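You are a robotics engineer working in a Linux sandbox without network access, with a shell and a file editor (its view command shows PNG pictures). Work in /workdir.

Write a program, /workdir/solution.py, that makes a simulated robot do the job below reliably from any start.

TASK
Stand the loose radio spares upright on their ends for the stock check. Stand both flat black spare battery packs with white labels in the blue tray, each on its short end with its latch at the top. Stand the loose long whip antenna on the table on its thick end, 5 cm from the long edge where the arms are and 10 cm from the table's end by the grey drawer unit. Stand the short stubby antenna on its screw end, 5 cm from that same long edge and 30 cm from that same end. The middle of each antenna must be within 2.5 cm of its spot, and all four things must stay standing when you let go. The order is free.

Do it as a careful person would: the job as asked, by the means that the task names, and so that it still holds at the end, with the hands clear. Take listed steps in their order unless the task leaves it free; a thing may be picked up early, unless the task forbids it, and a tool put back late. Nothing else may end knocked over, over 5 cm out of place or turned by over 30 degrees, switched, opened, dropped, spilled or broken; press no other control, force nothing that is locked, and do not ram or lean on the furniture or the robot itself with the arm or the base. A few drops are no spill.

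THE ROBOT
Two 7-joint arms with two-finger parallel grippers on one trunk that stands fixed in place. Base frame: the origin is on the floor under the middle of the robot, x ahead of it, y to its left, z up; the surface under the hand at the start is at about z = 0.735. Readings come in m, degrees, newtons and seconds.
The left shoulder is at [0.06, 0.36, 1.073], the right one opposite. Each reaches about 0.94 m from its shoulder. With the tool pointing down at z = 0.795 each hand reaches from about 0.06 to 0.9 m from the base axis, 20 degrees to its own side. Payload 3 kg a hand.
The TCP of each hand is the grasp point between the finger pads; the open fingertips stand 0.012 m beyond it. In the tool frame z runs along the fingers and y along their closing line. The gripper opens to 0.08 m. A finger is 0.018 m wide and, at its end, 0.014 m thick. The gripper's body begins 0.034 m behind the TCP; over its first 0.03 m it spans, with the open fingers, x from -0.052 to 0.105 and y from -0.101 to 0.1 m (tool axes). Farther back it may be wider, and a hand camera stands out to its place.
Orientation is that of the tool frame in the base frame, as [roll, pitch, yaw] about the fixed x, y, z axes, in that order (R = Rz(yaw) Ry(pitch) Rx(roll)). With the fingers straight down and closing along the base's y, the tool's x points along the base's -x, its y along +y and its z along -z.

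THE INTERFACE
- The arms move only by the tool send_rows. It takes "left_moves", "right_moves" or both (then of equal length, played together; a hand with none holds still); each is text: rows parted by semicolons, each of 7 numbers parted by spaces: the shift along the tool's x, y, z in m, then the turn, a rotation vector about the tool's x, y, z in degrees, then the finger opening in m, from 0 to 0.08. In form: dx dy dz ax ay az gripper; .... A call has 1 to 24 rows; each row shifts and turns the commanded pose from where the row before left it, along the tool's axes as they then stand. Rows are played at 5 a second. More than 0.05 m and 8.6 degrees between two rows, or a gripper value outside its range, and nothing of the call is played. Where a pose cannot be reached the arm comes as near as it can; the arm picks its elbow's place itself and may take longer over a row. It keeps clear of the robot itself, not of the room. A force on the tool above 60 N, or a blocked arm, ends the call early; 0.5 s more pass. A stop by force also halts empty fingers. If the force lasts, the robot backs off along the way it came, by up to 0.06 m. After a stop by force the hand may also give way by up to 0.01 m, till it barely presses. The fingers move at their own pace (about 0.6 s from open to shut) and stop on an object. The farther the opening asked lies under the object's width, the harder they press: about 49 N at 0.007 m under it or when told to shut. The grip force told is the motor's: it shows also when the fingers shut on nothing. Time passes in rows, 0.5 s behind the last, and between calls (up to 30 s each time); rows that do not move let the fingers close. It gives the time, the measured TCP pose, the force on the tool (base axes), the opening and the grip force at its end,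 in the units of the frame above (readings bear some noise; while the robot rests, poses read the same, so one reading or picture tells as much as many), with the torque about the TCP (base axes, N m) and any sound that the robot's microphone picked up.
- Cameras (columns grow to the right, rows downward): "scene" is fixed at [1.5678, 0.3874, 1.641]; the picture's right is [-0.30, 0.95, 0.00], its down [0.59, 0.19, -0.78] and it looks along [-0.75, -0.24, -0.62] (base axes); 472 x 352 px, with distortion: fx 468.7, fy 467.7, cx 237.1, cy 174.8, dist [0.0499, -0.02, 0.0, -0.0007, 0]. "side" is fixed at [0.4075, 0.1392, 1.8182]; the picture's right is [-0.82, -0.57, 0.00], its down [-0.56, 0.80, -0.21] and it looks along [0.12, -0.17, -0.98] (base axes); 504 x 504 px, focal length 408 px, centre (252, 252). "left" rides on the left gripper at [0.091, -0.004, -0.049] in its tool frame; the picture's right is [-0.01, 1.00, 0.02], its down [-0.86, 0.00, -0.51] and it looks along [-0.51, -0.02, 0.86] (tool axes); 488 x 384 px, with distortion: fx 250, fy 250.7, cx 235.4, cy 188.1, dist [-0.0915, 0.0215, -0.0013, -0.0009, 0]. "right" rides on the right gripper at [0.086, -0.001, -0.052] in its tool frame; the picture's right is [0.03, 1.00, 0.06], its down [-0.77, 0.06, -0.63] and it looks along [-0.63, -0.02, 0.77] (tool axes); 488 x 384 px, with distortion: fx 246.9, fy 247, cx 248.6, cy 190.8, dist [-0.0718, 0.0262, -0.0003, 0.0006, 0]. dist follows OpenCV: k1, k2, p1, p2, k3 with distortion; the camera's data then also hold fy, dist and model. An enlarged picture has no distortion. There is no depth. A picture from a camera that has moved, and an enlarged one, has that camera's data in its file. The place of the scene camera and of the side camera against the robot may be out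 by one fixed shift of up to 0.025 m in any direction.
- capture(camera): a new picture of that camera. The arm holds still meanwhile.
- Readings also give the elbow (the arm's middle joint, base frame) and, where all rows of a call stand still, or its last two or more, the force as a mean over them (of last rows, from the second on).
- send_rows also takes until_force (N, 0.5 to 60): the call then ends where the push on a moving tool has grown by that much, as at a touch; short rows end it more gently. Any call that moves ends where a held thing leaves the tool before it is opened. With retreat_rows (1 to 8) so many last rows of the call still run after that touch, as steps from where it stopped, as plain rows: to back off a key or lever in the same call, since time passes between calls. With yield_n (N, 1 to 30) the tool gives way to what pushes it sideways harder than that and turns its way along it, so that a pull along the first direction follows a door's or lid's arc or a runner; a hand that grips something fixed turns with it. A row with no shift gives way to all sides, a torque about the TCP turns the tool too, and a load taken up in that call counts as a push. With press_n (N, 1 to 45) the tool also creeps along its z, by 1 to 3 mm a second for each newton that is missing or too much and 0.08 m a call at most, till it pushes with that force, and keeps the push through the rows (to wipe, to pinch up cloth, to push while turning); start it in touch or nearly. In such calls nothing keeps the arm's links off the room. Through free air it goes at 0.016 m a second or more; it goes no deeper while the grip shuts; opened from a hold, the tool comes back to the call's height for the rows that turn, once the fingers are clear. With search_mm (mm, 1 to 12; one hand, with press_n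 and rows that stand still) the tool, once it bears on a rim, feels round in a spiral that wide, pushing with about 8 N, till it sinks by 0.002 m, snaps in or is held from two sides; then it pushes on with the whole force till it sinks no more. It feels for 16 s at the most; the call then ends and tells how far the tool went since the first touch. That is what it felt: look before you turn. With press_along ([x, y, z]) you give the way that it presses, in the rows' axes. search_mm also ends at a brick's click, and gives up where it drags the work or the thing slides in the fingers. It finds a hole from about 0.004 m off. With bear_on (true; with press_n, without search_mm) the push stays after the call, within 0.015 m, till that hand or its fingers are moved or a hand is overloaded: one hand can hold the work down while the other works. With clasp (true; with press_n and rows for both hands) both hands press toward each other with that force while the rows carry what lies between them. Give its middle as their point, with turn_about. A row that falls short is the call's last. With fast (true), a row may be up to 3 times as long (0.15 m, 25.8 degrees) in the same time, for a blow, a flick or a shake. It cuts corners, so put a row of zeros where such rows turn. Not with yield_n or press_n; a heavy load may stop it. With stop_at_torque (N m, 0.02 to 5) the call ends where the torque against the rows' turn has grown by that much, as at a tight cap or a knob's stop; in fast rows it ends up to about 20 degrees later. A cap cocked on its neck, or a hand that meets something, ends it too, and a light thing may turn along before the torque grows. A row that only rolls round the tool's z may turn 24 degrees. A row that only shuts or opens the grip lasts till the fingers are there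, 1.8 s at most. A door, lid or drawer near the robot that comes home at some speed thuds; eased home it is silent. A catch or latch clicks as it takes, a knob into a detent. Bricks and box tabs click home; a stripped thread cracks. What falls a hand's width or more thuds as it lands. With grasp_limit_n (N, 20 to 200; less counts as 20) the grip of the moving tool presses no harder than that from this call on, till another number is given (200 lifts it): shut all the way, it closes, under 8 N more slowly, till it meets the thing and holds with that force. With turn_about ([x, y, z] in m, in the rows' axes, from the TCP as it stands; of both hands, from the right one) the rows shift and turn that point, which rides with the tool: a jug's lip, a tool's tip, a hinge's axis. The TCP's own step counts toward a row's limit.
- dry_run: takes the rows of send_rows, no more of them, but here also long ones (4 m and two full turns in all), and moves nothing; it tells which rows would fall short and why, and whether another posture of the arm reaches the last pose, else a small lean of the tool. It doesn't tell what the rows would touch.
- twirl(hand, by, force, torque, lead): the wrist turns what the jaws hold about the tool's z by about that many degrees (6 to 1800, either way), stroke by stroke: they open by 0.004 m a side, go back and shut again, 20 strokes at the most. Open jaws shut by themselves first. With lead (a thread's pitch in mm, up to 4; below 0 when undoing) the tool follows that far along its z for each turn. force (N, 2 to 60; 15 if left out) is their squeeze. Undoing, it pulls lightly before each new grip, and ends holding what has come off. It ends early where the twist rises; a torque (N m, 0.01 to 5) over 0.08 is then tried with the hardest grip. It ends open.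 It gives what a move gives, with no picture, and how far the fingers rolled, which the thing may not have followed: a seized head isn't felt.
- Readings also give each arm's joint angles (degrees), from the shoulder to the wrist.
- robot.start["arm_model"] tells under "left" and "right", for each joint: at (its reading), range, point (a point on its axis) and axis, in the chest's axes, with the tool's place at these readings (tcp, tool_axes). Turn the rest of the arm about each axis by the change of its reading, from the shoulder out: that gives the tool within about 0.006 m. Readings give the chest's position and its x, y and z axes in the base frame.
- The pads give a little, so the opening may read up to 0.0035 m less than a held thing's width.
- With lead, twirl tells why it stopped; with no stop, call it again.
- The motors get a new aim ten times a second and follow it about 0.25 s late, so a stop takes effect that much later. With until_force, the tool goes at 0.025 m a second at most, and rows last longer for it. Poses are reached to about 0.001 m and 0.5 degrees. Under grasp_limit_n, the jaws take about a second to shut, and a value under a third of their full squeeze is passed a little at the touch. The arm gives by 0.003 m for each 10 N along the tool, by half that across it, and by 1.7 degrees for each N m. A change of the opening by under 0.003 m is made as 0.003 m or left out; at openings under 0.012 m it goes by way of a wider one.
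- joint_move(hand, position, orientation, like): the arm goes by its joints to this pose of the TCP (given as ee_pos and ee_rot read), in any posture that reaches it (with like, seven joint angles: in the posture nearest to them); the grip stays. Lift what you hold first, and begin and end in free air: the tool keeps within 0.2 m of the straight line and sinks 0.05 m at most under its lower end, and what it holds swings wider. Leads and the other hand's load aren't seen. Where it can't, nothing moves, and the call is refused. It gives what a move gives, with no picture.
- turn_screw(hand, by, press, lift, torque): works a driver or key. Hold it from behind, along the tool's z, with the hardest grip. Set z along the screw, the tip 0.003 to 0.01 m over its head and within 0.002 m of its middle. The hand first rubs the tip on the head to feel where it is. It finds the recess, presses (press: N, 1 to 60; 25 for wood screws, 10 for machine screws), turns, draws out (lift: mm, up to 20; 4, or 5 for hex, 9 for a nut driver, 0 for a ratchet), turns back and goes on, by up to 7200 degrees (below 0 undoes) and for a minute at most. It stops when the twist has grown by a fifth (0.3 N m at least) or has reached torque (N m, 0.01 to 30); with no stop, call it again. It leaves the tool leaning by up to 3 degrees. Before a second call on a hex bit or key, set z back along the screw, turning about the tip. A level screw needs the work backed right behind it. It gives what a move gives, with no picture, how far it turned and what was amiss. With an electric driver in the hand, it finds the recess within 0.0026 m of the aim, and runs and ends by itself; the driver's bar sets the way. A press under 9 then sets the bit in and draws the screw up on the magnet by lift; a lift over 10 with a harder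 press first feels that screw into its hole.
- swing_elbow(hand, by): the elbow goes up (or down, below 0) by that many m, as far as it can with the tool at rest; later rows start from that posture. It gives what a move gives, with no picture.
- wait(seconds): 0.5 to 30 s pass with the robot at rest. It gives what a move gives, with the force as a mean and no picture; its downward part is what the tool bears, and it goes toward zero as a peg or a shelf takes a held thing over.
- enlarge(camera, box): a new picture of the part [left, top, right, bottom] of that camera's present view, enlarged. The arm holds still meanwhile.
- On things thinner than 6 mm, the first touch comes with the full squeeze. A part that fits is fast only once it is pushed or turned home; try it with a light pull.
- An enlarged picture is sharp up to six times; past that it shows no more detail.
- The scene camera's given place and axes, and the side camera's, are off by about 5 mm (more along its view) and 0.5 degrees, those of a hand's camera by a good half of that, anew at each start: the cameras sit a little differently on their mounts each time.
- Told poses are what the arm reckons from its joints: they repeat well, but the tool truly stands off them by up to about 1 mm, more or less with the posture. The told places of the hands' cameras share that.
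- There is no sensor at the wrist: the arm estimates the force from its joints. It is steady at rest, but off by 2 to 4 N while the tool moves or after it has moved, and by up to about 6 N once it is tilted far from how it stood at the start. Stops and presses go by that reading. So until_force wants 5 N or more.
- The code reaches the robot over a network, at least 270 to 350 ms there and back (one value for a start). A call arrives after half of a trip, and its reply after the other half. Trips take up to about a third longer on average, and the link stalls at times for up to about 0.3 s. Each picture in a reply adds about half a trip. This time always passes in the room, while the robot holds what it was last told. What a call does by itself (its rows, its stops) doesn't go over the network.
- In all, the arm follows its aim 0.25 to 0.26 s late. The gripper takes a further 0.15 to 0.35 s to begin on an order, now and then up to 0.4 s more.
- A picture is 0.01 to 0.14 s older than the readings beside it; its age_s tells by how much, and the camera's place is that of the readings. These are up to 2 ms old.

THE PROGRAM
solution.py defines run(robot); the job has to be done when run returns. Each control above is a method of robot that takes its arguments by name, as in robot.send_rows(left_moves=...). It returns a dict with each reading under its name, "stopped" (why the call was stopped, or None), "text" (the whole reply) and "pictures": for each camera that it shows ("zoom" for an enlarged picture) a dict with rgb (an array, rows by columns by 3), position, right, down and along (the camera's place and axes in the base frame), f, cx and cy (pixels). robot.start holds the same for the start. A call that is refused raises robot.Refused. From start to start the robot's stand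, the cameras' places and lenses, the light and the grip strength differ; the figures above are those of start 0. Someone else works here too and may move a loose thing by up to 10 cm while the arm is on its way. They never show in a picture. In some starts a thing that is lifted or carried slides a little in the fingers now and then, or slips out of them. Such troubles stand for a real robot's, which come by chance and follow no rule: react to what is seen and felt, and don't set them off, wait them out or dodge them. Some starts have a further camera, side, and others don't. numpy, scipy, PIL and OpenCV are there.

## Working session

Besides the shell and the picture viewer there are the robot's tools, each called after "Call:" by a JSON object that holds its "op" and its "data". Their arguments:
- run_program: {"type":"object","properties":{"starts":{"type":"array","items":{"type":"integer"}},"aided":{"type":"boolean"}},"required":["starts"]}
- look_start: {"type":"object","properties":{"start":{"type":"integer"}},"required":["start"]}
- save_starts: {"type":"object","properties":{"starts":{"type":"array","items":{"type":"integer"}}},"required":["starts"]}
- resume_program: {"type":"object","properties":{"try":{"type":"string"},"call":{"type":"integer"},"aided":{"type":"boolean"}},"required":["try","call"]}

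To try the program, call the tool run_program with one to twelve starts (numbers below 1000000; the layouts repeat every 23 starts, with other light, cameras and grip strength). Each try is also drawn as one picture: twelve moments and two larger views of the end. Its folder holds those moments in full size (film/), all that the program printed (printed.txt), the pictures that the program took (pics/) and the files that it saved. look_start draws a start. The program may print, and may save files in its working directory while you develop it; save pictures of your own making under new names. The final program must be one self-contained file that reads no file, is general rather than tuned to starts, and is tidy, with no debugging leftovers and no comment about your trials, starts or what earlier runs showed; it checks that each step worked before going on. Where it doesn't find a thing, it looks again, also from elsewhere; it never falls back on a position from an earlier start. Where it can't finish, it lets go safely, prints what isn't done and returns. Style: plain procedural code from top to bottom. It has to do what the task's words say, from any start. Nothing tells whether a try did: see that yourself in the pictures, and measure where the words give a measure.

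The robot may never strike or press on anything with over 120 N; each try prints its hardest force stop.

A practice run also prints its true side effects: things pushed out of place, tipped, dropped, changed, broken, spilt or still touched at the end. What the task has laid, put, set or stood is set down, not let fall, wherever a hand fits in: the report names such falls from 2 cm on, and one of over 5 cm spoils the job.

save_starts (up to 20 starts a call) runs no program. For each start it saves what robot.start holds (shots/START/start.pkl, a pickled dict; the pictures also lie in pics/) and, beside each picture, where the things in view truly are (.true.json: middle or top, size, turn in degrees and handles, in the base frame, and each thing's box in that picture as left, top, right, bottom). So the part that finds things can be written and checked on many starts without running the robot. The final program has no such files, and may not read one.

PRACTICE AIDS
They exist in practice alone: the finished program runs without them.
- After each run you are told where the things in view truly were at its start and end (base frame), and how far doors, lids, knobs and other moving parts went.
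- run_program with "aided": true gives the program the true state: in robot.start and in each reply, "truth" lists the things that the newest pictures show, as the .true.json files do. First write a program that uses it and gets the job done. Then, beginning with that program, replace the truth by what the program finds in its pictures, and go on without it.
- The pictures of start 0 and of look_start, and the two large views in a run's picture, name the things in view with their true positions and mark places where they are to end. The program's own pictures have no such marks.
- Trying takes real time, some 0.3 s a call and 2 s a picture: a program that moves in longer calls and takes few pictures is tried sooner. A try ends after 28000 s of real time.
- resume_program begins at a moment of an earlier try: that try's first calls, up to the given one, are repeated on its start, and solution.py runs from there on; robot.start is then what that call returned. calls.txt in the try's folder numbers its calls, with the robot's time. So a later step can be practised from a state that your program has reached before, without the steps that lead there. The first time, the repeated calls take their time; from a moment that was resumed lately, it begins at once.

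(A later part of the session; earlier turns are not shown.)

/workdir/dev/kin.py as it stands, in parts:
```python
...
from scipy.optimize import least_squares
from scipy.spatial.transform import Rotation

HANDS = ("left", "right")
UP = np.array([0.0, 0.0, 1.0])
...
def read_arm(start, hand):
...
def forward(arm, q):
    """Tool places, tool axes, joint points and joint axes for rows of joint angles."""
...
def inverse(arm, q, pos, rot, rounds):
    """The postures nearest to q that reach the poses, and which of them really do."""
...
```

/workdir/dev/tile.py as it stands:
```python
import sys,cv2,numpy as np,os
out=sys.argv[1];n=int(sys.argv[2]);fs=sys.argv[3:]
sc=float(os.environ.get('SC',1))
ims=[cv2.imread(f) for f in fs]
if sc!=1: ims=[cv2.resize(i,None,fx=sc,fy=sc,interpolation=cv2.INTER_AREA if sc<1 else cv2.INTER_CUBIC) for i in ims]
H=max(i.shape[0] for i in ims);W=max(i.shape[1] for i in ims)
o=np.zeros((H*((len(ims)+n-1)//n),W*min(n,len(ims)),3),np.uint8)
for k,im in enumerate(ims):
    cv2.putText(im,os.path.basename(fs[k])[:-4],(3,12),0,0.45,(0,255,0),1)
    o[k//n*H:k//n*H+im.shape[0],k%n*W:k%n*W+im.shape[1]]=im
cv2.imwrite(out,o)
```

```bash
cd /workdir; cat > dev/ortho_side.py <<'E'
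import pickle,numpy as np,cv2
ims=[]
for i in (0,4,12,18,9,1):
    c=pickle.load(open(f'shots/{i}/start.pkl','rb'))['pictures']['side']
    X,Y=np.meshgrid(np.arange(1.1,-0.7,-0.004),np.arange(1.1,-1.3,-0.004),indexing='ij')
    d=np.stack([X,Y,X*0+0.74],-1)-c['position'];z=d@c['along']
    im=cv2.remap(c['rgb'][:,:,::-1],(c['cx']+c['f']*(d@c['right'])/z).astype('f'),(c['cy']+c['f']*(d@c['down'])/z).astype('f'),1)
    for x in np.arange(-0.6,1.01,0.2):
        for y in np.arange(-1.2,1.01,0.2):
            cv2.circle(im,(int((1.1-y)/0.004),int((1.1-x)/0.004)),2,(0,0,255) if abs(x)<1e-6 or abs(y)<1e-6 else (0,255,0),-1)
    ims.append(im)
cv2.imwrite('dev/t.png',np.vstack([np.hstack(ims[:3]),np.hstack(ims[3:])]))
E
python3 dev/ortho_side.py
```

```text
(no output)
```

View /workdir/dev/t.png

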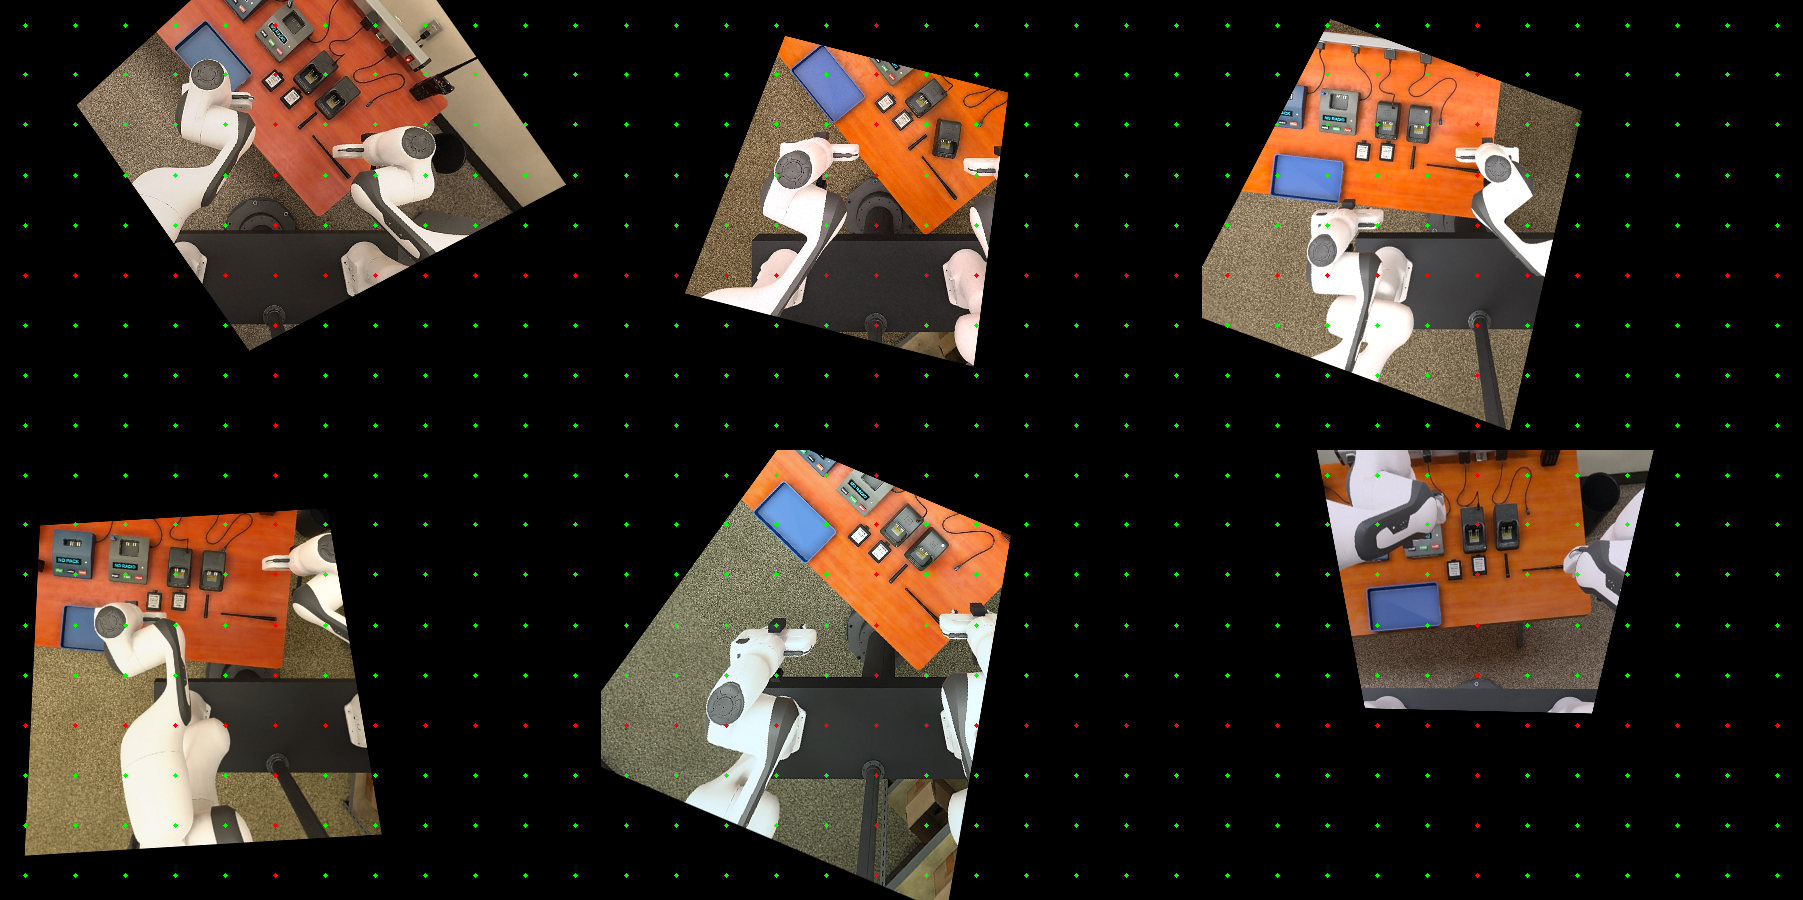

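Call:
{"op": "look_start", "data": {"start": 21}}

```text
t: 0.0
left_ee_pos: [0.5513, 0.3257, 1.0074]
left_ee_rot: [-180.0, 0.0, 180.0]
left_force: [0.0, 0.0, 0.0]
left_moment: [0.0, 0.0, 0.0]
left_width: 0.0801
left_grasp_force: 0.0
left_joint angles: [1.8, -4.8, 2.2, 134.3, 0.3, 50.6, 3.8]
left_elbow: [0.115, 0.3549, 1.3949]
right_ee_pos: [0.629, -0.2046, 1.0082]
right_ee_rot: [-179.9, -0.1, -180.0]
right_force: [0.0, 0.0, 0.0]
right_moment: [0.0, 0.0, 0.0]
right_width: 0.0801
right_grasp_force: 0.1
right_joint angles: [11.1, 10.8, 4.4, 114.2, -1.0, 55.2, 16.0]
right_elbow: [0.1958, -0.3272, 1.3679]
chest position: [0.0002, -0.0001, 1.0732]
chest axes: [[1.0, 0.0003, 0.0], [-0.0003, 1.0, 0.0], [0.0, 0.0, 1.0]]
pictures: runs/006_start21/pics/000_scene.png, runs/006_start21/pics/000_right.png, runs/006_start21/pics/000_left.png, runs/006_start21/pics/000_side.png
```

```bash
cd /workdir; SC=1.6 python3 dev/tile.py dev/t.png 1 runs/006_start21/pics/000_scene.png
```

```text
(no output)
```

View /workdir/dev/t.png

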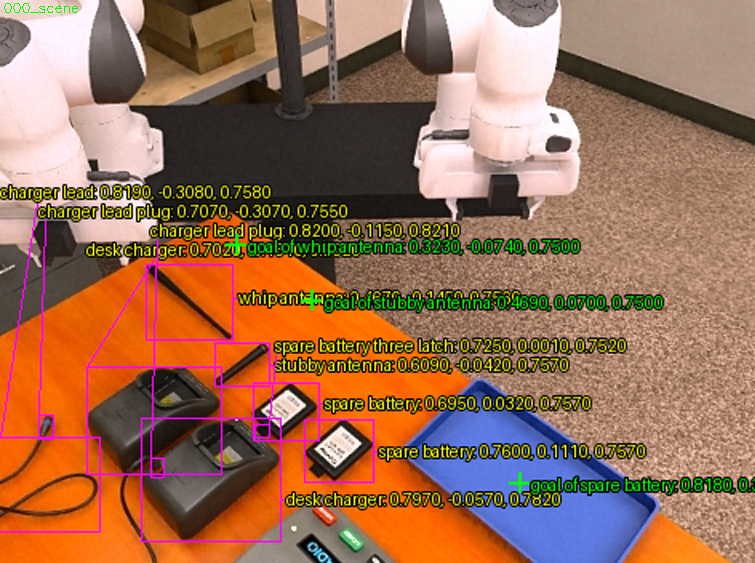

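```bash
cd /workdir; cat > dev/plan.py <<'E'


# ---------------------------------------------------------------- clearance

CELL = 0.008
HAND_BALLS = np.array(
    [[x, y, -0.046, 0.014] for x in (-0.007, 0.007) for y in np.linspace(-0.09, 0.09, 9)]
    + [[0, y, -0.085, 0.031] for y in np.linspace(-0.076, 0.076, 5)]
    + [[-0.042, -0.007, -0.056, 0.016], [-0.042, 0.007, -0.056, 0.016], [-0.04, 0, -0.072, 0.02],
       [0.095, 0, -0.066, 0.028], [0.055, 0, -0.087, 0.018], [0, 0.06, -0.135, 0.042],
       [0, -0.075, -0.112, 0.026], [0, 0, -0.135, 0.05], [0, 0, -0.19, 0.05], [0, 0, -0.245, 0.055]])


def hand_balls(pos, rot):
    return pos[:, None] + HAND_BALLS[:, :3] @ rot.transpose(0, 2, 1), HAND_BALLS[:, 3]


def finger_balls(pos, rot, width):
    local = np.array([[0, s * (width / 2 + y), z] for s in (-1, 1) for y, z in ((0.006, 0.002), (0.017, -0.022))])
    return pos[:, None] + local @ rot.transpose(0, 2, 1), np.array([0.009, 0.012] * 2)


def link_balls(points, axes):
    """Balls that cover the upper arm (the first five), the forearm and the wrist."""
    shoulder, upper, elbow, wrist, side = points[:, 1], points[:, 2], points[:, 3], points[:, 4], axes[:, 5]
    back = axes[:, 4] * np.sum((elbow - wrist) * axes[:, 4], 1, keepdims=True)
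    balls = [(0.55 * shoulder + 0.45 * upper, 0.075), (0.2 * shoulder + 0.8 * upper, 0.07),
             (elbow + 0.055 * axes[:, 3], 0.075), (elbow - 0.055 * axes[:, 3], 0.075), (wrist + 0.85 * back, 0.065),
             (wrist + 0.62 * back, 0.065), (wrist + 0.42 * back + 0.04 * side, 0.055),
             (wrist + 0.2 * back + 0.08 * side, 0.05), (wrist + 0.07 * side, 0.065), (wrist, 0.062)]
    return np.stack([c for c, _ in balls], 1), np.array([r for _, r in balls])


def thing_balls(thing):
    """Balls that cover a thing, in its own axes: origin at its foot, z to its top, x across."""
    along = np.linspace(0.007, thing["length"] - 0.007, int(thing["length"] / 0.014) + 1)
    if thing["kind"] != "battery":
        return np.array([[0, 0, z] for z in along])
    across = np.linspace(-1, 1, 4) * (thing["width"] / 2 - 0.007)
    return np.array([[x, 0, z] for x in across for z in along] + [[0, 0, thing["length"] + 0.003]])


def joints(world, hand):
    return np.radians([world["now"][hand + "_joint angles"]])


def tool_pose(world, hand):
    now = world["now"]
    return np.array(now[hand + "_ee_pos"]), Rotation.from_euler("xyz", now[hand + "_ee_rot"], degrees=True).as_matrix()


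def other_hand(hand):
    return HANDS[1 - HANDS.index(hand)]


def arm_balls(world, hand, q):
    pos, rot, points, axes = forward(world["arms"][hand], q)
    links, body = link_balls(points, axes), hand_balls(pos, rot)
    return np.concatenate([links[0], body[0]], 1), np.concatenate([links[1], body[1]])


def obstacles(world, without=None):
    """Distances to the clutter, the tray's rim and the things, on a grid in the table's axes."""
    filled = ~np.maximum.accumulate(world["free"], axis=2)
    solid = [t["foot"] + thing_balls(t) @ t["axes"].T for t in world["things"] if t is not without]
    cells = np.round(grid_place(world, np.concatenate(solid + [tray_rim(world["tray"])]))).astype(int)
    cells = cells[np.all((cells >= 0) & (cells < filled.shape), 1)]
    filled[tuple(cells.T)] = True
    return (ndimage.distance_transform_edt(~filled) * CELL - 0.006).astype(np.float32)


GRID_LOW, GRID_HIGH = np.array([-0.12, -0.12, 0.008]), np.array([1.3, 0.8, 0.45])


def grid_place(world, points):
    return ((points - world["corner"]) @ world["table_axes"] - GRID_LOW) / CELL


def tray_rim(tray):
    s = np.linspace(-1, 1, 40)
    ring = np.concatenate([np.stack([s, 0 * s + e][::d], 1) for e in (-1, 1) for d in (-1, 1)]) * (tray["half"] - 0.005)
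    return np.concatenate([tray["middle"] + np.c_[ring, np.full(len(ring), z)] @ tray["axes"].T for z in (0.01, 0.021)])


def clutter_gap(world, field, centres, radii):
    cells = grid_place(world, centres)
    inside = np.clip(cells, 0, np.array(field.shape) - 1)
    gap = ndimage.map_coordinates(field, inside.reshape(-1, 3).T, order=1).reshape(centres.shape[:2])
    return (np.hypot(gap, np.linalg.norm(cells - inside, axis=2) * CELL) * np.sign(gap) - radii).min(1)


def room_gap(world, field, centres, radii):
    """Least gap of the balls to the table, to what is on it and to the robot's stand."""
    local = (centres - world["corner"]) @ world["table_axes"]
    table = np.linalg.norm(np.maximum(local * [-1, -1, 1], 0), axis=2)
    x, y, z = np.moveaxis(centres, 2, 0)
    plate = np.linalg.norm(np.maximum([x - 0.17, np.abs(y) - 0.51, z - 0.75], 0), axis=0)
    behind = x + 0.17
    return np.minimum((np.minimum.reduce([table, plate, behind]) - radii).min(1), clutter_gap(world, field, centres, radii))


def column_gap(arm, centres, radii):
    away = centres - arm["point"][1]
    column = np.linalg.norm(np.maximum(away, [-9, -9, 0]), axis=2) - 0.095
    return (np.minimum(column, np.linalg.norm(away, axis=2) - 0.14) - radii).min(1)


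def posture_gap(world, field, hand, q, other_q):
    """Least gap of an arm and its hand's body to everything else; the links get extra room."""
    centres, radii = arm_balls(world, hand, q)
    radii = radii + 0.012 * (np.arange(len(radii)) < 10)
    others, other_radii = arm_balls(world, other_hand(hand), other_q)
    big, other_big = radii > 0.025, other_radii > 0.025
    apart = cdist(centres[:, big].reshape(-1, 3), others[0, other_big]) - other_radii[other_big]
    return np.minimum.reduce([
        room_gap(world, field, centres, radii),
        column_gap(world["arms"][hand], centres[:, 6:], radii[6:]),
        column_gap(world["arms"][other_hand(hand)], centres, radii),
        (apart.min(1).reshape(len(q), -1) - radii[big]).min(1) - 0.04])


def joint_room(arm, q):
    """Degrees left to the nearest joint limit, a straight elbow and a folded wrist included."""
    low = np.maximum(arm["low"], np.radians([-360, -360, -360, 33, -360, -15, -360]))
    return np.degrees(np.minimum(q - low, arm["high"] - q).min(1))


# ---------------------------------------------------------------- planning

def level(heading):
    return np.array([np.cos(np.radians(heading)), np.sin(np.radians(heading)), 0.0])


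def heading_of(v):
    return np.degrees(np.arctan2(v[1], v[0]))


def wrap(degrees):
    return (degrees + 180) % 360 - 180


def pointing_down(heading):
    """Tool axes with the fingers down and the hand's camera looking towards the heading."""
    return np.stack([-level(heading), level(heading + 90), -UP], 1)


def lying_axes(heading):
    return np.stack([level(heading + 90), UP, level(heading)], 1)


def rest_posture(arm):
    side = np.sign(arm["point"][1][1])
    pos = arm["point"][1] + [0.36, 0.17 * side, 0.12]
    return inverse(arm, np.radians([[0, -25, 0, 135, 0, 70, 0]]), pos, pointing_down(25 * side), 30)[0]


def postures(arm, pos, rot, count):
    """Several postures for each pose; returns them with the index of the pose that each reaches."""
    spread = np.radians([50, 25, 50, 15, 60, 35, 90])
    seeds = np.radians([0, 15, 0, 115, 0, 60, -45]) + spread * np.random.default_rng(0).uniform(-1.5, 1.5, (count, 7))
    index = np.repeat(np.arange(len(pos)), count)
    q, reached = inverse(arm, np.tile(seeds, (len(pos), 1)), pos[index], rot[index], 18)
    return q[reached], index[reached]


def follow(world, field, hand, q, pos, rot, other_q):
    """Plays tool paths from the postures q; gives a cost for each, infinite where it is not safe."""
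    arm = world["arms"][hand]
    cost, alive = np.full(len(q), np.inf), np.arange(len(q))
    room, gap, jump = np.full(len(q), 30.0), np.full(len(q), 0.025), np.zeros(len(q))
    for k in range(pos.shape[1]):
        if not len(alive):
            return cost
        after, reached = inverse(arm, q, pos[alive, k], rot[alive, k], 4)
        room = np.minimum(room, joint_room(arm, after))
        gap = np.minimum(gap, posture_gap(world, field, hand, after, other_q))
        jump = np.maximum(jump, np.degrees(np.abs(after - q).max(1)))
        keep = reached & (room > 3) & (gap > 0.003) & (jump < 35)
        alive, q, room, gap, jump = alive[keep], after[keep], room[keep], gap[keep], jump[keep]
    cost[alive] = 3 * (1 - room / 30) ** 2 + 3 * (1 - gap / 0.025) ** 2 + (jump / 25) ** 2
    return cost


def grip_on(thing, reach, lean, side):
    """The tool's place and axes in the axes of a lying thing, leaning towards the thing's top."""
    s, c = np.sin(np.radians(lean)), np.cos(np.radians(lean))
    fingers, closing = np.array([0, -c, -s]), np.array([side, 0.0, 0])
    height = 0.012 * c + 0.009 * abs(s) + 0.0005 - thing["thickness"] / 2
    return np.array([0, height, reach * thing["length"]]), np.stack([np.cross(closing, fingers), closing, fingers], 1)


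def carry_path(thing, target, swing, upright, lift, floor):
    """Poses of a thing that is lifted, swung about the vertical, raised on its foot if asked and lowered."""
    t = np.linspace(0, 1, 15)
    gone = np.minimum(t / 0.7, 1) if upright else t
    raised = np.clip((t - 0.35) / 0.65, 0, 1) * 90 * upright
    foot = thing["foot"] + np.outer(gone, target - thing["foot"])
    foot[:, 2] = floor + lift + 0.008 * np.cos(np.radians(raised))
    axes = Rotation.from_euler("z", gone[:, None] * swing, degrees=True).as_matrix() @ thing["axes"]
    axes = axes @ Rotation.from_euler("x", -raised[:, None], degrees=True).as_matrix()
    return np.vstack([thing["foot"], foot, target]), np.concatenate([axes[:1], axes, axes[-1:]])


HOVER = 0.07


def tool_path(move):
    """Tool poses of a whole move: over the thing, at it, along the carry, and away again."""
    foot, axes = move["path"]
    pos, rot = foot + axes @ move["grip"][0], axes @ move["grip"][1]
    back = -0.06 * rot[-1, :, 2] if move["upright"] else 0.04 * UP
    pos = np.vstack([pos[0] + HOVER * UP, pos, pos[-1] + back, pos[-1] + back + 0.03 * UP])
    return pos, np.concatenate([rot[:1], rot, rot[-1:], rot[-1:]])


def make_move(world, thing, style, target, swing, upright, lift, cost):
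    return {"style": style, "grip": grip_on(thing, *style), "target": target, "swing": swing, "upright": upright,
            "lift": lift, "cost": cost, "path": carry_path(thing, target, swing, upright, lift, world["corner"][2])}


def opening_for(thing):
    return 0.08 if thing["kind"] == "battery" else 0.042


def hand_fits(world, field, thing, move):
    pos, rot = tool_path(move)
    foot, axes = move["path"]
    ends = [0, 1, -3, -2]
    carried = foot[:, None] + thing_balls(thing) @ axes.transpose(0, 2, 1)
    return (room_gap(world, field, *hand_balls(pos, rot)).min() > 0.003
            and clutter_gap(world, field, *finger_balls(pos[ends], rot[ends], opening_for(thing))).min() > 0
            and clutter_gap(world, field, carried[3:], 0.008).min() > 0.003)


def rank_moves(world, field, thing, moves, hands=HANDS):
    """The moves that an arm can make, each with its hand and first posture, the best first."""
    moves = [m for m in moves if hand_fits(world, field, thing, m)]
    if not moves:
        return []
    pos, rot = (np.array(a) for a in zip(*map(tool_path, moves)))
    ranked = []
    for hand in hands:
        q, index = postures(world["arms"][hand], pos[:, 0], rot[:, 0], 12)
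        cost = follow(world, field, hand, q, pos[index], rot[index], world["rest"][other_hand(hand)])
        cost += 0.1 * np.sum((q - world["rest"][hand])[:, [0, 2, 4]] ** 2, 1)
        ranked += [dict(moves[i], hand=hand, posture=p, cost=moves[i]["cost"] + c)
                   for i, p, c in zip(index, q, cost) if np.isfinite(c)]
    return sorted(ranked, key=lambda m: m["cost"])


STANDING_GRIPS = {"battery": [(r, a) for r in (0.62, 0.78) for a in (25, 35, 45)],
                  "stubby": [(r, a) for r in (0.55, 0.72) for a in (0, 15, 30, 42)],
                  "whip": [(r, a) for r in (0.33, 0.45) for a in (0, 12, 24)]}


def standing_moves(world, thing, targets, swings):
    return [make_move(world, thing, (reach, lean, side), target, swing, True, 0.04, cost + 0.002 * abs(swing) + 1.5 * (side > 0))
            for reach, lean in STANDING_GRIPS[thing["kind"]] for side in (-1, 1)
            for target, cost in targets for swing in swings]
E
sed -i 's/^from scipy.spatial.transform import Rotation/from scipy.spatial.distance import cdist\nfrom scipy.spatial.transform import Rotation/' dev/kin.py
cat > dev/fake.py <<'E'

def fake_world(start, truth):
    T=[t for t in truth if t['name']=='long table front strip'][0]
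    s=T['size'][0]/1.28;u=level(T['yaw']+180);v=level(T['yaw']+90)
    world={'now':start,'arms':{h:read_arm(start,h) for h in HANDS}}
    world['rest']={h:rest_posture(world['arms'][h]) for h in HANDS}
    c=world['corner']=np.array(T['top'])-u*0.67*s-v*0.135*s
    world['table_axes']=np.stack([u,v,UP],1)
    U,V,Z=np.meshgrid(*[np.arange(a,b,CELL) for a,b in zip(GRID_LOW,GRID_HIGH)],indexing='ij')
    U,V=U/s,V/s
    world['free']=~(((U>0.24)&(U<0.95)&(V>0.285)&(V<0.47)&(Z<np.minimum(0.10,0.035+(V-0.285)*0.7)))|((V>0.58)&(U>0))|((U>1.0)&(V>0.2)))
    world['tray']={'middle':c+s*(0.74*u+0.09*v),'axes':np.stack([u,-v,UP],1),'half':np.array([0.14,0.085])*s}
    world['things']=[]
    for kind,pu,pv,d,L,W,H in (('battery',0.53,0.222,v,0.074,0.059,0.015),('battery',0.43,0.233,v,0.074,0.059,0.015),('stubby',0.32,0.224,v,0.097,0.016,0.016),('whip',0.151,0.199,u,0.221,0.016,0.016)):
        m=c+s*(pu*u+pv*v)+UP*H/2
        near=[np.array(t['centre']) for t in truth if 'centre' in t and np.linalg.norm(t['centre']-m)<0.015]
        if near: m[:2]=near[0][:2]
        world['things'].append({'kind':kind,'foot':m-d*L*s/2,'axes':lying_axes(heading_of(d)),'length':L*s,'width':W*s,'thickness':H*s})
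    return world
def table_point(world,u,v,z=0.0):
    return world['corner']+world['table_axes']@[u,v,z]
E
cat > dev/t_plan.py <<'E'
import sys,pickle,json,glob,time
for f in ('kin','plan','fake'): exec(open(f'dev/{f}.py').read())
np.set_printoptions(suppress=True,precision=2,linewidth=200)
for i in map(int,sys.argv[1:]):
    st=pickle.load(open(f'shots/{i}/start.pkl','rb'))
    truth=sum([json.load(open(f))['things'] for f in glob.glob(f'shots/{i}/pics/*.true.json')],[])
    w=fake_world(st,truth);print(i,np.degrees(w['rest']['left']))
    for th in list(w['things']):
        t0=time.time();field=obstacles(w,th)
        tg={'whip':[(table_point(w,0.1,0.05),0)],'stubby':[(table_point(w,0.3,0.05),0)],'battery':[(w['tray']['middle']+w['tray']['axes']@[a,0,0.003],0) for a in (-0.06,0.04)]}[th['kind']]
        mv=standing_moves(w,th,tg,range(-180,180,30))
        rk=rank_moves(w,field,th,mv)
        print(' ',th['kind'],len(mv),len(rk),'%.1fs'%(time.time()-t0))
        seen=set()
        for m in rk:
            k=(m['hand'],m['style'][2])
            if k in seen: continue
            seen.add(k);print('     ',m['hand'],m['style'],m['swing'],'%.2f'%m['cost'],np.degrees(m['posture']).round(),'camera x in thing',m['grip'][1][2,0].round(1))
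        w['things']=[t for t in w['things'] if t is not th]
E
python3 dev/t_plan.py 0 1 12 22
```

```text
0 [[-12.06 -29.85 -10.51 129.73  -5.29  79.74   4.74]]
  battery 288 0 0.1s
  battery 288 0 0.1s
  stubby 192 0 0.1s
  whip 144 92 0.7s
      left (0.45, 0, -1) -60 0.63 [ 23.  60.  45.  82. -46.  58. -60.] camera x in thing 1.0
      right (0.45, 24, -1) -90 4.22 [ -40.   34.   59.  133.  -43.   62. -169.] camera x in thing 0.9
      right (0.45, 24, 1) 90 5.31 [-17.  22.  36. 135. -27.  54.  -1.] camera x in thing -0.9
      left (0.33, 24, 1) -120 5.97 [ 88.  63. -51.  81.  76.  72.  59.] camera x in thing -0.9
1 [[-12.06 -29.86 -10.5  129.73  -5.28  79.75   4.75]]
  battery 288 0 0.1s
  battery 288 0 0.1s
  stubby 192 0 0.1s
  whip 144 161 0.4s
      right (0.45, 0, -1) 0 0.30 [ 32.  34. -25. 117.  25.  35.  74.] camera x in thing 1.0
      right (0.45, 24, 1) 0 2.76 [ 52.  42. -42. 116.   5.  36. -83.] camera x in thing -0.9
12 [[-12.06 -29.85 -10.5  129.72  -5.29  79.76   4.75]]
  battery 288 0 0.1s
  battery 288 0 0.1s
  stubby 192 0 0.1s
  whip 144 237 0.6s
      left (0.45, 0, -1) 0 0.71 [ -7.  25.  36. 141. -40.  23. -33.] camera x in thing 1.0
      right (0.45, 12, -1) -90 1.30 [  -1.   61.   61.  104.  -64.   70. -175.] camera x in thing 1.0
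      right (0.45, 24, 1) 60 3.43 [ 47.  41.   7.  98. -18.  63. -18.] camera x in thing -0.9
22 [[-12.06 -29.84 -10.51 129.71  -5.29  79.76   4.74]]
  battery 288 0 0.1s
  battery 288 0 0.1s
  stubby 192 0 0.1s
  whip 144 291 0.9s
      left (0.45, 0, -1) 150 0.80 [ 32.  40.  19.  99. -17.  43. -75.] camera x in thing 1.0
      right (0.45, 12, -1) -90 1.36 [ -34.   38.   61.  128.  -47.   55. -165.] camera x in thing 1.0
      right (0.45, 24, 1) 90 3.05 [ -7.  29.  36. 121. -26.  62.   2.] camera x in thing -0.9
      left (0.45, 24, 1) -150 4.07 [ 25.  41.  23. 100.  13.  43.  77.] camera x in thing -0.9
```

```bash
cd /workdir; cat > dev/motion.py <<'E'


# ---------------------------------------------------------------- moving

def command(world, control, **arguments):
    reply = getattr(world["robot"], control)(**arguments)
    world["now"] = {**world["now"], **reply}
    return reply


def rows_through(pos, rot, poses, opening, step):
    """Rows that lead from a pose through the poses; step is the longest shift of a row."""
    rows = []
    for goal_pos, goal_rot in poses:
        spin = Rotation.from_matrix(rot.T @ goal_rot).as_rotvec()
        count = int(np.ceil(max(np.linalg.norm(goal_pos - pos) / step, np.degrees(np.linalg.norm(spin)) / 7, 1)))
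        shift = (goal_pos - pos) / count
        for _ in range(count):
            rows.append(" ".join(f"{x:.5f}" for x in [*(rot.T @ shift), *np.degrees(spin / count), opening]))
            rot = rot @ Rotation.from_rotvec(spin / count).as_matrix()
        pos = goal_pos
    return rows


def glide(world, hand, poses, opening, step=0.025, **options):
    """Moves the tool through the poses; tells whether it went without a stop."""
    rows = rows_through(*tool_pose(world, hand), poses, opening, step)
    for first in range(0, len(rows), 24):
        if command(world, "send_rows", **{hand + "_moves": ";".join(rows[first:first + 24])}, **options)["stopped"]:
            return False
    return True


def shift_tool(world, hand, by, opening, step=0.025, **options):
    pos, rot = tool_pose(world, hand)
    return glide(world, hand, [(pos + by, rot)], opening, step, **options)


def set_fingers(world, hand, opening, rows=1):
    command(world, "send_rows", **{hand + "_moves": ";".join([f"0 0 0 0 0 0 {opening:.4f}"] * rows)})
    return world["now"][hand + "_width"]


def joint_route(world, field, hand, goal):
    """Postures that lead clear of everything to the goal: straight, or by way of one other posture."""
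    arm, start, other_q = world["arms"][hand], joints(world, hand)[0], joints(world, other_hand(hand))
    t = np.linspace(0, 1, 25)[:, None]
    ends = posture_gap(world, field, hand, np.array([start, goal]), other_q)
    needed = np.minimum(0.03, np.concatenate([ends[0] + 0.1 * t[:, 0], ends[1] + 0.1 * t[::-1, 0]]) - 0.004)
    middle, rng = (start + goal) / 2, np.random.default_rng(0)
    for count, spread in ((1, 0.0), (120, 0.3), (240, 0.7)):
        pull = rng.uniform(0, min(1, 3 * spread), (count, 1))
        vias = np.clip(middle + pull * (world["rest"][hand] - middle) + spread * rng.normal(size=(count, 7)),
                       arm["low"] + 0.1, arm["high"] - 0.1)
        q = np.concatenate([start + t * (vias[:, None] - start), vias[:, None] + t * (goal - vias[:, None])], 1)
        flat = q.reshape(-1, 7)
        pos, rot, _, _ = forward(arm, flat)
        gap = np.minimum(posture_gap(world, field, hand, flat, other_q), room_gap(world, field, *finger_balls(pos, rot, 0.08)) + 0.01)
        good = np.all(gap.reshape(count, -1) > needed, 1) & ((joint_room(arm, vias) > 0) | (count == 1))
        if good.any():
            effort = np.linalg.norm(np.diff(q, axis=1), axis=2).sum(1)
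            effort += 4 * np.linalg.norm(np.diff(pos.reshape(count, -1, 3), axis=1), axis=2).sum(1)
            return [goal] if count == 1 else [vias[np.argmin(np.where(good, effort, np.inf))], goal]
    return None


def go_to_posture(world, hand, goal):
    """Takes the empty hand to a posture in short joint moves; tells whether it arrived."""
    arm, q = world["arms"][hand], joints(world, hand)[0]
    if np.abs(goal - q).max() < 0.01:
        return True
    route = joint_route(world, obstacles(world), hand, goal)
    if route is None:
        return False
    for via in route:
        for q in np.linspace(q, via, int(np.abs(via - q).max() / np.radians(55)) + 2)[1:]:
            pos, rot, _, _ = forward(arm, q[None])
            try:
                reply = command(world, "joint_move", hand=hand, position=pos[0].tolist(), like=np.degrees(q).tolist(),
                                orientation=Rotation.from_matrix(rot[0]).as_euler("xyz", degrees=True).tolist())
            except world["robot"].Refused:
                return False
            if reply["stopped"]:
                return False
    return True
E
cat > dev/phys.py <<'E'
import pickle,time
np.set_printoptions(suppress=True,precision=4,linewidth=200)
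LOG=[]
_command=command
def command(world,control,**a):
    r=_command(world,control,**a)
    h=a.get('hand') or ('left' if 'left_moves' in a else 'right')
    extra={k:v for k,v in r.items() if not k.startswith(('left','right','chest')) and k not in('t','text','truth','pictures') and v}
    open('log.txt','a').write(f"{r['t']} {control} {h} {r[h+'_ee_pos']} F{r[h+'_force']} w{r[h+'_width']} g{r[h+'_grasp_force']} {extra} "+(str(np.round(np.array(a['like'])-r[h+'_joint angles'])) if 'like' in a else '')+"\n")
    return r
def note(*a): open('log.txt','a').write(' '.join(map(str,a))+'\n')
def snap(world,tag,hand,thing,mid):
    rb=world['robot'];c=rb.start['pictures']['scene'];d=mid-c['position'];z=d@c['along']
    x,y=c['cx']+c['f']*(d@c['right'])/z,c['cy']+c['f']*(d@c['down'])/z
    x=int(np.clip(x,56,415));y=int(np.clip(y,42,309))
    a=rb.capture(camera=hand);b=rb.enlarge(camera='scene',box=[x-56,y-42,x+56,y+42])
    pos,rot=tool_pose(world,hand)
    tr=[t for t in a.get('truth',[])+b.get('truth',[]) if t['name'] in('spare battery','whip antenna','stubby antenna') and thing['kind'] in t['name']]
    if tr:
        t=min(tr,key=lambda t:np.linalg.norm(t['centre']-mid))
        note('   ##',tag,t['name'],'off',(np.array(t['centre'])-mid).round(3),'tilt',t['tilt'],'yaw',t['yaw'],'inhand',(rot.T@(t['centre']-pos)).round(3))
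    LOG.append((tag,hand,dict(thing),pos,rot,a['pictures'][hand],b['pictures']['zoom'],tr))
    pickle.dump(LOG,open('snaps.pkl','wb'))
def do(world,thing,m):
    hand=m['hand'];o=other_hand(hand)
    note('MOVE',thing['kind'],hand,m['style'],m['swing'],m['upright'],'cost %.2f'%m['cost'],np.degrees(m['posture']).round())
    note('park',go_to_posture(world,o,world['rest'][o][0]))
    ok=go_to_posture(world,hand,m['posture']);note('go',ok)
    if not ok: return False
    pos,rot=tool_path(m);op=opening_for(thing);foot,axes=m['path']
    mid=lambda k:foot[k]+axes[k][:,2]*thing['length']/2
    glide(world,hand,[(pos[0],rot[0])],op);snap(world,'hover',hand,thing,mid(0))
    glide(world,hand,[(pos[1]+0.004*UP,rot[1])],op,0.015)
    shift_tool(world,hand,-0.01*UP,op,0.0007,until_force=6)
    shift_tool(world,hand,0.001*UP,op)
    w=set_fingers(world,hand,0,3);snap(world,'grasp',hand,thing,mid(0))
    if w<0.003: return False
    ok=glide(world,hand,list(zip(pos[2:-3],rot[2:-3])),0)
    if ok: glide(world,hand,[(pos[-3]+0.008*UP,rot[-3])],0,0.01)
    snap(world,'above',hand,thing,mid(-1)+0.008*UP)
    if not ok: return False
    shift_tool(world,hand,-0.016*UP,0,0.0007,until_force=6)
    command(world,'wait',seconds=0.5) if 0 else set_fingers(world,hand,0,3)
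    snap(world,'down',hand,thing,mid(-1))
    set_fingers(world,hand,w+0.008,3);set_fingers(world,hand,op,1)
    glide(world,hand,list(zip(pos[-2:],rot[-2:])),op,0.015);snap(world,'left',hand,thing,mid(-1))
    thing['foot'],thing['axes']=foot[-1],axes[-1]
    return True
def staged(world,field,thing,targets):
    moves=[]
    for u in (0.22,0.36,0.5):
        for hd in range(0,360,30):
            ax=lying_axes(hd);mid=table_point(world,u,0.09,thing['thickness']/2)
            t2=dict(thing,axes=ax,foot=mid-ax[:,2]*thing['length']/2)
            moves+=[dict(m,stage=t2) for m in standing_moves(world,t2,targets,(0,))]
    tried=[]
    for m in rank_moves(world,field,thing,moves):
        t2=m['stage']
        if any(t2 is t for t in tried): continue
        tried.append(t2)
        sw=wrap(heading_of(t2['axes'][:,2])-heading_of(thing['axes'][:,2]))
        rk=rank_moves(world,field,thing,[make_move(world,thing,(0.45,a,s),t2['foot'],sw,False,0.03,abs(a)/30) for a in(0,-15) for s in(-1,1)])
        if rk and rk[0]['cost']<4: return rk[0]
def run(robot):
    world=fake_world(robot.start,robot.start['truth']);world['robot']=robot
    for k,th in enumerate(world['things']):
        tg={'whip':[(table_point(world,0.1,0.05),0)],'stubby':[(table_point(world,0.3,0.05),0)],'battery':[(world['tray']['middle']+world['tray']['axes']@[(0.06,-0.06)[k%2],0,0.003],0)]}[th['kind']]
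        for _ in range(2):
            field=obstacles(world,th)
            rk=rank_moves(world,field,th,standing_moves(world,th,tg,range(-180,180,30)))
            m=rk[0] if rk else staged(world,field,th,tg)
            if m is None: note('NO PLAN',th['kind']);break
            if not do(world,th,m): note('FAILED');return
            if m['upright']:break
E
sed -i 's/ + 1.5 \* (side > 0))/ + 1.5 * (side < 0))/' dev/plan.py
cat dev/kin.py dev/plan.py dev/motion.py dev/fake.py dev/phys.py > solution.py
```

```text
(no output)
```

Call:
{"op": "run_program", "data": {"starts": [0], "aided": true}}

```text
start 0: the program ran to its end; ended at 23 s after 15 calls; force stops 0; side effects: the hand isn't clear of spare battery; picture: runs/007_start0/film.png
truly, at the start (base frame, m): whip antenna middle [0.469, -0.227, 0.741], turned -49.0 degrees; long table front strip top [0.819, 0.162, 0.735], turned -139.0 degrees; stubby antenna middle [0.613, -0.135, 0.742], turned -139.0 degrees; spare battery middle [0.771, 0.005, 0.742], turned -139.0 degrees; spares tray floor top [0.842, 0.242, 0.738], turned -49.0 degrees; spare battery middle [0.702, -0.069, 0.742], turned -139.0 degrees; desk charger middle [0.698, -0.247, 0.767], turned -139.0 degrees; charger lead plug middle [0.678, -0.38, 0.741], turned -136.0 degrees; spares tray middle [0.842, 0.242, 0.747], turned -49.0 degrees; spare battery three latch middle [0.73, -0.101, 0.737], turned to -0.0 degrees (shut 0.0, open 25.0); charger lead plug middle [0.814, -0.219, 0.804], turned -139.0 degrees; spare battery one latch middle [0.798, -0.027, 0.737], turned to -0.0 degrees (shut 0.0, open 25.0); desk charger middle [0.796, -0.161, 0.767], turned -139.0 degrees; erase key middle [0.875,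 -0.018, 0.768], slid to -0.0 (shut 0.0, open 0.002); radio twenty-one emergency button middle [0.72, -0.558, 0.877], slid to -0.0 (shut 0.0, open 0.002); load key middle [0.91, 0.012, 0.768], slid to -0.0 (shut 0.0, open 0.002)
truly, at the end (base frame, m): whip antenna middle [0.469, -0.227, 0.741], turned -49.0 degrees; long table front strip top [0.819, 0.162, 0.735], turned -139.0 degrees; stubby antenna middle [0.613, -0.135, 0.742], turned -139.0 degrees; spare battery middle [0.77, 0.004, 0.742], turned -136.0 degrees; spares tray floor top [0.842, 0.242, 0.738], turned -49.0 degrees; spare battery middle [0.702, -0.069, 0.742], turned -139.0 degrees; spare battery one latch middle [0.8, -0.026, 0.737], turned to -0.0 degrees (shut 0.0, open 25.0); spare battery three latch middle [0.73, -0.101, 0.737], turned to -0.0 degrees (shut 0.0, open 25.0); erase key middle [0.875, -0.018, 0.768], slid to -0.0 (shut 0.0, open 0.002); load key middle [0.91, 0.012, 0.768], slid to -0.0 (shut 0.0, open 0.002); desk charger middle [0.796, -0.161, 0.767], turned -139.0 degrees; read key middle [0.944, 0.042, 0.768], slid to -0.0 (shut 0.0, open 0.002); programming dock middle [0.954, -0.039, 0.758], turned -139.0 degrees; charger lead plug middle [0.814, -0.219, 0.804], turned -139.0 degrees; spares tray middle [0.842, 0.242, 0.747], turned -49.0 degrees; desk charger middle [0.698, -0.247, 0.767], turned -139.0 degrees
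truly, parts that move: spare battery three latch turns from 0 (shut) to 25 (open) degrees: -0 at the start, -0 to -0 on the way, -0 at the end; spare battery one latch turns from 0 (shut) to 25 (open) degrees: -0 at the start, -0 to -0 on the way, -0 at the end; erase key slides from 0 (shut) to 2 (open) mm: -0 at the start, -0 to -0 on the way, -0 at the end; radio twenty-one emergency button slides from 0 (shut) to 2 (open) mm: -0 at the start, -0 to -0 on the way, -0 at the end; load key slides from 0 (shut) to 2 (open) mm: -0 at the start, -0 to -0 on the way, -0 at the end; radio twenty-one channel knob turns from 0 (shut) to 200 (open) degrees: 0 at the start, 0 to 0 on the way, 0 at the end; radio twenty-one volume knob turns from 0 (shut) to 240 (open) degrees: 0 at the start, 0 to 0 on the way, 0 at the end; radio twenty-one talk button slides from 0 (shut) to 2 (open) mm: -0 at the start, -0 to -0 on the way, -0 at the end
```

```bash
cd /workdir; d=$(ls -d runs/*|tail -1); cut -c1-170 $d/log.txt | head -120
```

```text
MOVE battery left (0.45, -15, 1) 79.0 False cost 0.67 [ 22.  56.   4.  74.   4.  37. -28.]
3.1 joint_move right [0.5676, -0.4457, 1.0506] F[1.0, -0.3, -1.6] w0.08 g0.0 {} [ 0.  0. -0. -0. -0.  0. -0.]
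5.7 joint_move right [0.4208, -0.529, 1.1926] F[0.8, -0.6, -1.1] w0.08 g0.0 {} [ 0. -0. -0.  0. -0. -0.  0.]
park True
8.3 joint_move left [0.768, 0.007, 0.8194] F[2.2, -0.5, 1.4] w0.08 g0.0 {} [ 0.  0. -1. -0.  1.  0. -1.]
go True
9.5 send_rows left [0.769, 0.0085, 0.8197] F[2.1, -1.3, 1.5] w0.08 g0.1 {} 
   ## hover spare battery off [ 0. -0. -0.] tilt 90 yaw -139.0 inhand [ 0.016 -0.001  0.076]
12.5 send_rows left [0.7688, 0.0075, 0.7541] F[1.3, 0.2, 0.9] w0.08 g0.0 {} 
16.3 send_rows left [0.7686, 0.0079, 0.749] F[1.8, 1.5, 1.0] w0.08 g0.0 {'stopped': "stopped in row 14 (left hand): the force on the tool changed by as much as was asked;
17.3 send_rows left [0.7686, 0.0077, 0.7501] F[1.6, 1.7, -0.3] w0.08 g0.2 {} 
19.4 send_rows left [0.7685, 0.0078, 0.7499] F[1.9, 1.7, -0.2] w0.0589 g49.3 {} 
   ## grasp spare battery off [ 0. -0. -0.] tilt 90 yaw -139.0 inhand [-0.002  0.     0.009]
22.0 send_rows left [0.7428, 0.0058, 0.7795] F[3.4, 0.5, 1.5] w0.0487 g0.1 {'stopped': 'stopped in row 4 (left hand): the held thing left the tool; the commanded pose is 
   ## above spare battery off [ 0.146 -0.062 -0.008] tilt 90 yaw -139.0 inhand [-0.004 -0.084  0.04 ]
FAILED
```

```bash
cd /workdir; d=$(ls -d runs/*|tail -1); grep stopped $d/log.txt; ls $d/pics/*.png | tail -6 | xargs python3 dev/tile.py dev/t.png 4
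```

```text
16.3 send_rows left [0.7686, 0.0079, 0.749] F[1.8, 1.5, 1.0] w0.08 g0.0 {'stopped': "stopped in row 14 (left hand): the force on the tool changed by as much as was asked; the commanded pose now lies on the row's line, as far along as the tool got", 'stopped in row 14 (left hand)': "the force on the tool changed by as much as was asked; the commanded pose now lies on the row's line, as far along as the tool got"} 
22.0 send_rows left [0.7428, 0.0058, 0.7795] F[3.4, 0.5, 1.5] w0.0487 g0.1 {'stopped': 'stopped in row 4 (left hand): the held thing left the tool; the commanded pose is now the measured one', 'stopped in row 4 (left hand)': 'the held thing left the tool; the commanded pose is now the measured one'} 
```

View /workdir/dev/t.png

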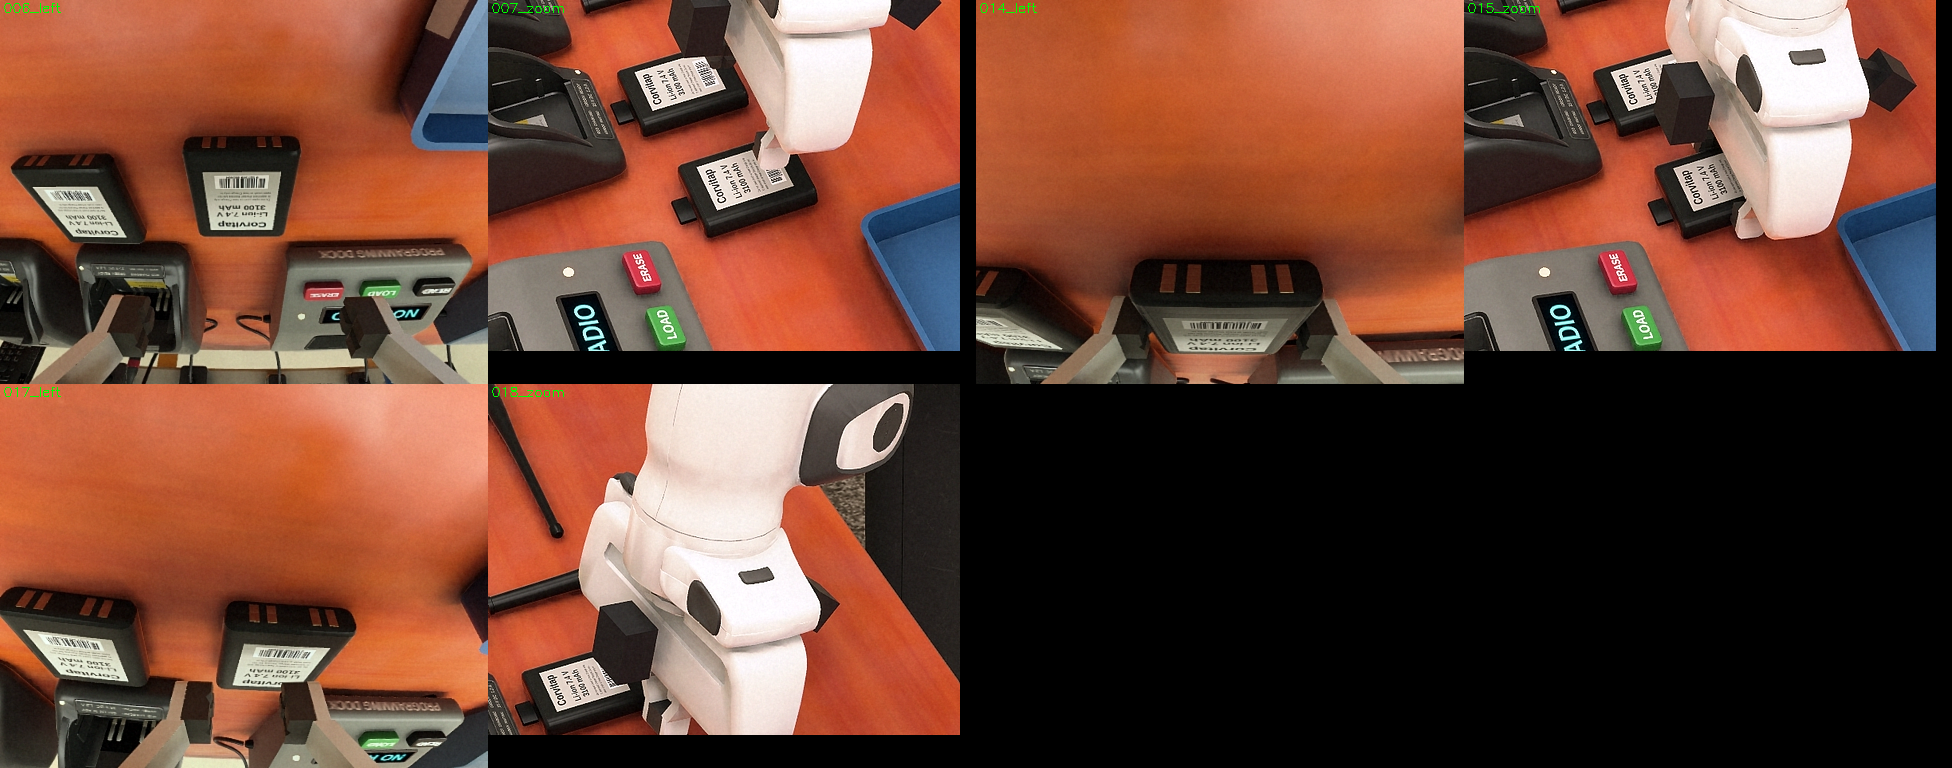

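```bash
cd /workdir; python3 - <<'E'
s=open('dev/phys.py').read()
s=s.replace("""        t=min(tr,key=lambda t:np.linalg.norm(t['centre']-mid))
""","""        oth=[o['foot']+o['axes'][:,2]*o['length']/2 for o in world['things'] if o is not thing]
        t=min(tr,key=lambda t:np.linalg.norm(t['centre']-mid)+(min(np.linalg.norm(t['centre']-o) for o in oth)<0.015))
        world['last']=t
""")
s=s.replace("""    glide(world,hand,[(pos[1]+0.004*UP""","""    if np.linalg.norm(world['last']['centre']-mid(0))>0.005: return False
    glide(world,hand,[(pos[1]+0.004*UP""")
s=s.replace("for _ in range(2):","for _ in range(6):")
s=s.replace("""note('FAILED');return
""","""
                note('FAILED');h=m['hand'];set_fingers(world,h,0.08);shift_tool(world,h,0.04*UP,0.08);snap(world,'lost',h,th,tool_pose(world,h)[0]-0.07*UP);t=world['last']
                d=level(t['yaw']+90) if th['kind']=='battery' else th['axes'][:,2]
                th['axes']=lying_axes(heading_of(d));th['foot']=np.array(t['centre'])-d*th['length']/2;th['foot'][2]=world['corner'][2]+th['thickness']/2
                continue
""")
s=s.replace("""extra={k:v for k,v in r.items() if not k.startswith(('left','right','chest')) and k not in('t','text','truth','pictures') and v}""","""extra={k:str(v)[:60] for k,v in r.items() if not k.startswith(('left','right','chest','stopped in')) and k not in('t','text','truth','pictures') and v}""")
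open('dev/phys.py','w').write(s)
E
cat dev/kin.py dev/plan.py dev/motion.py dev/fake.py dev/phys.py > solution.py
```

```text
(no output)
```

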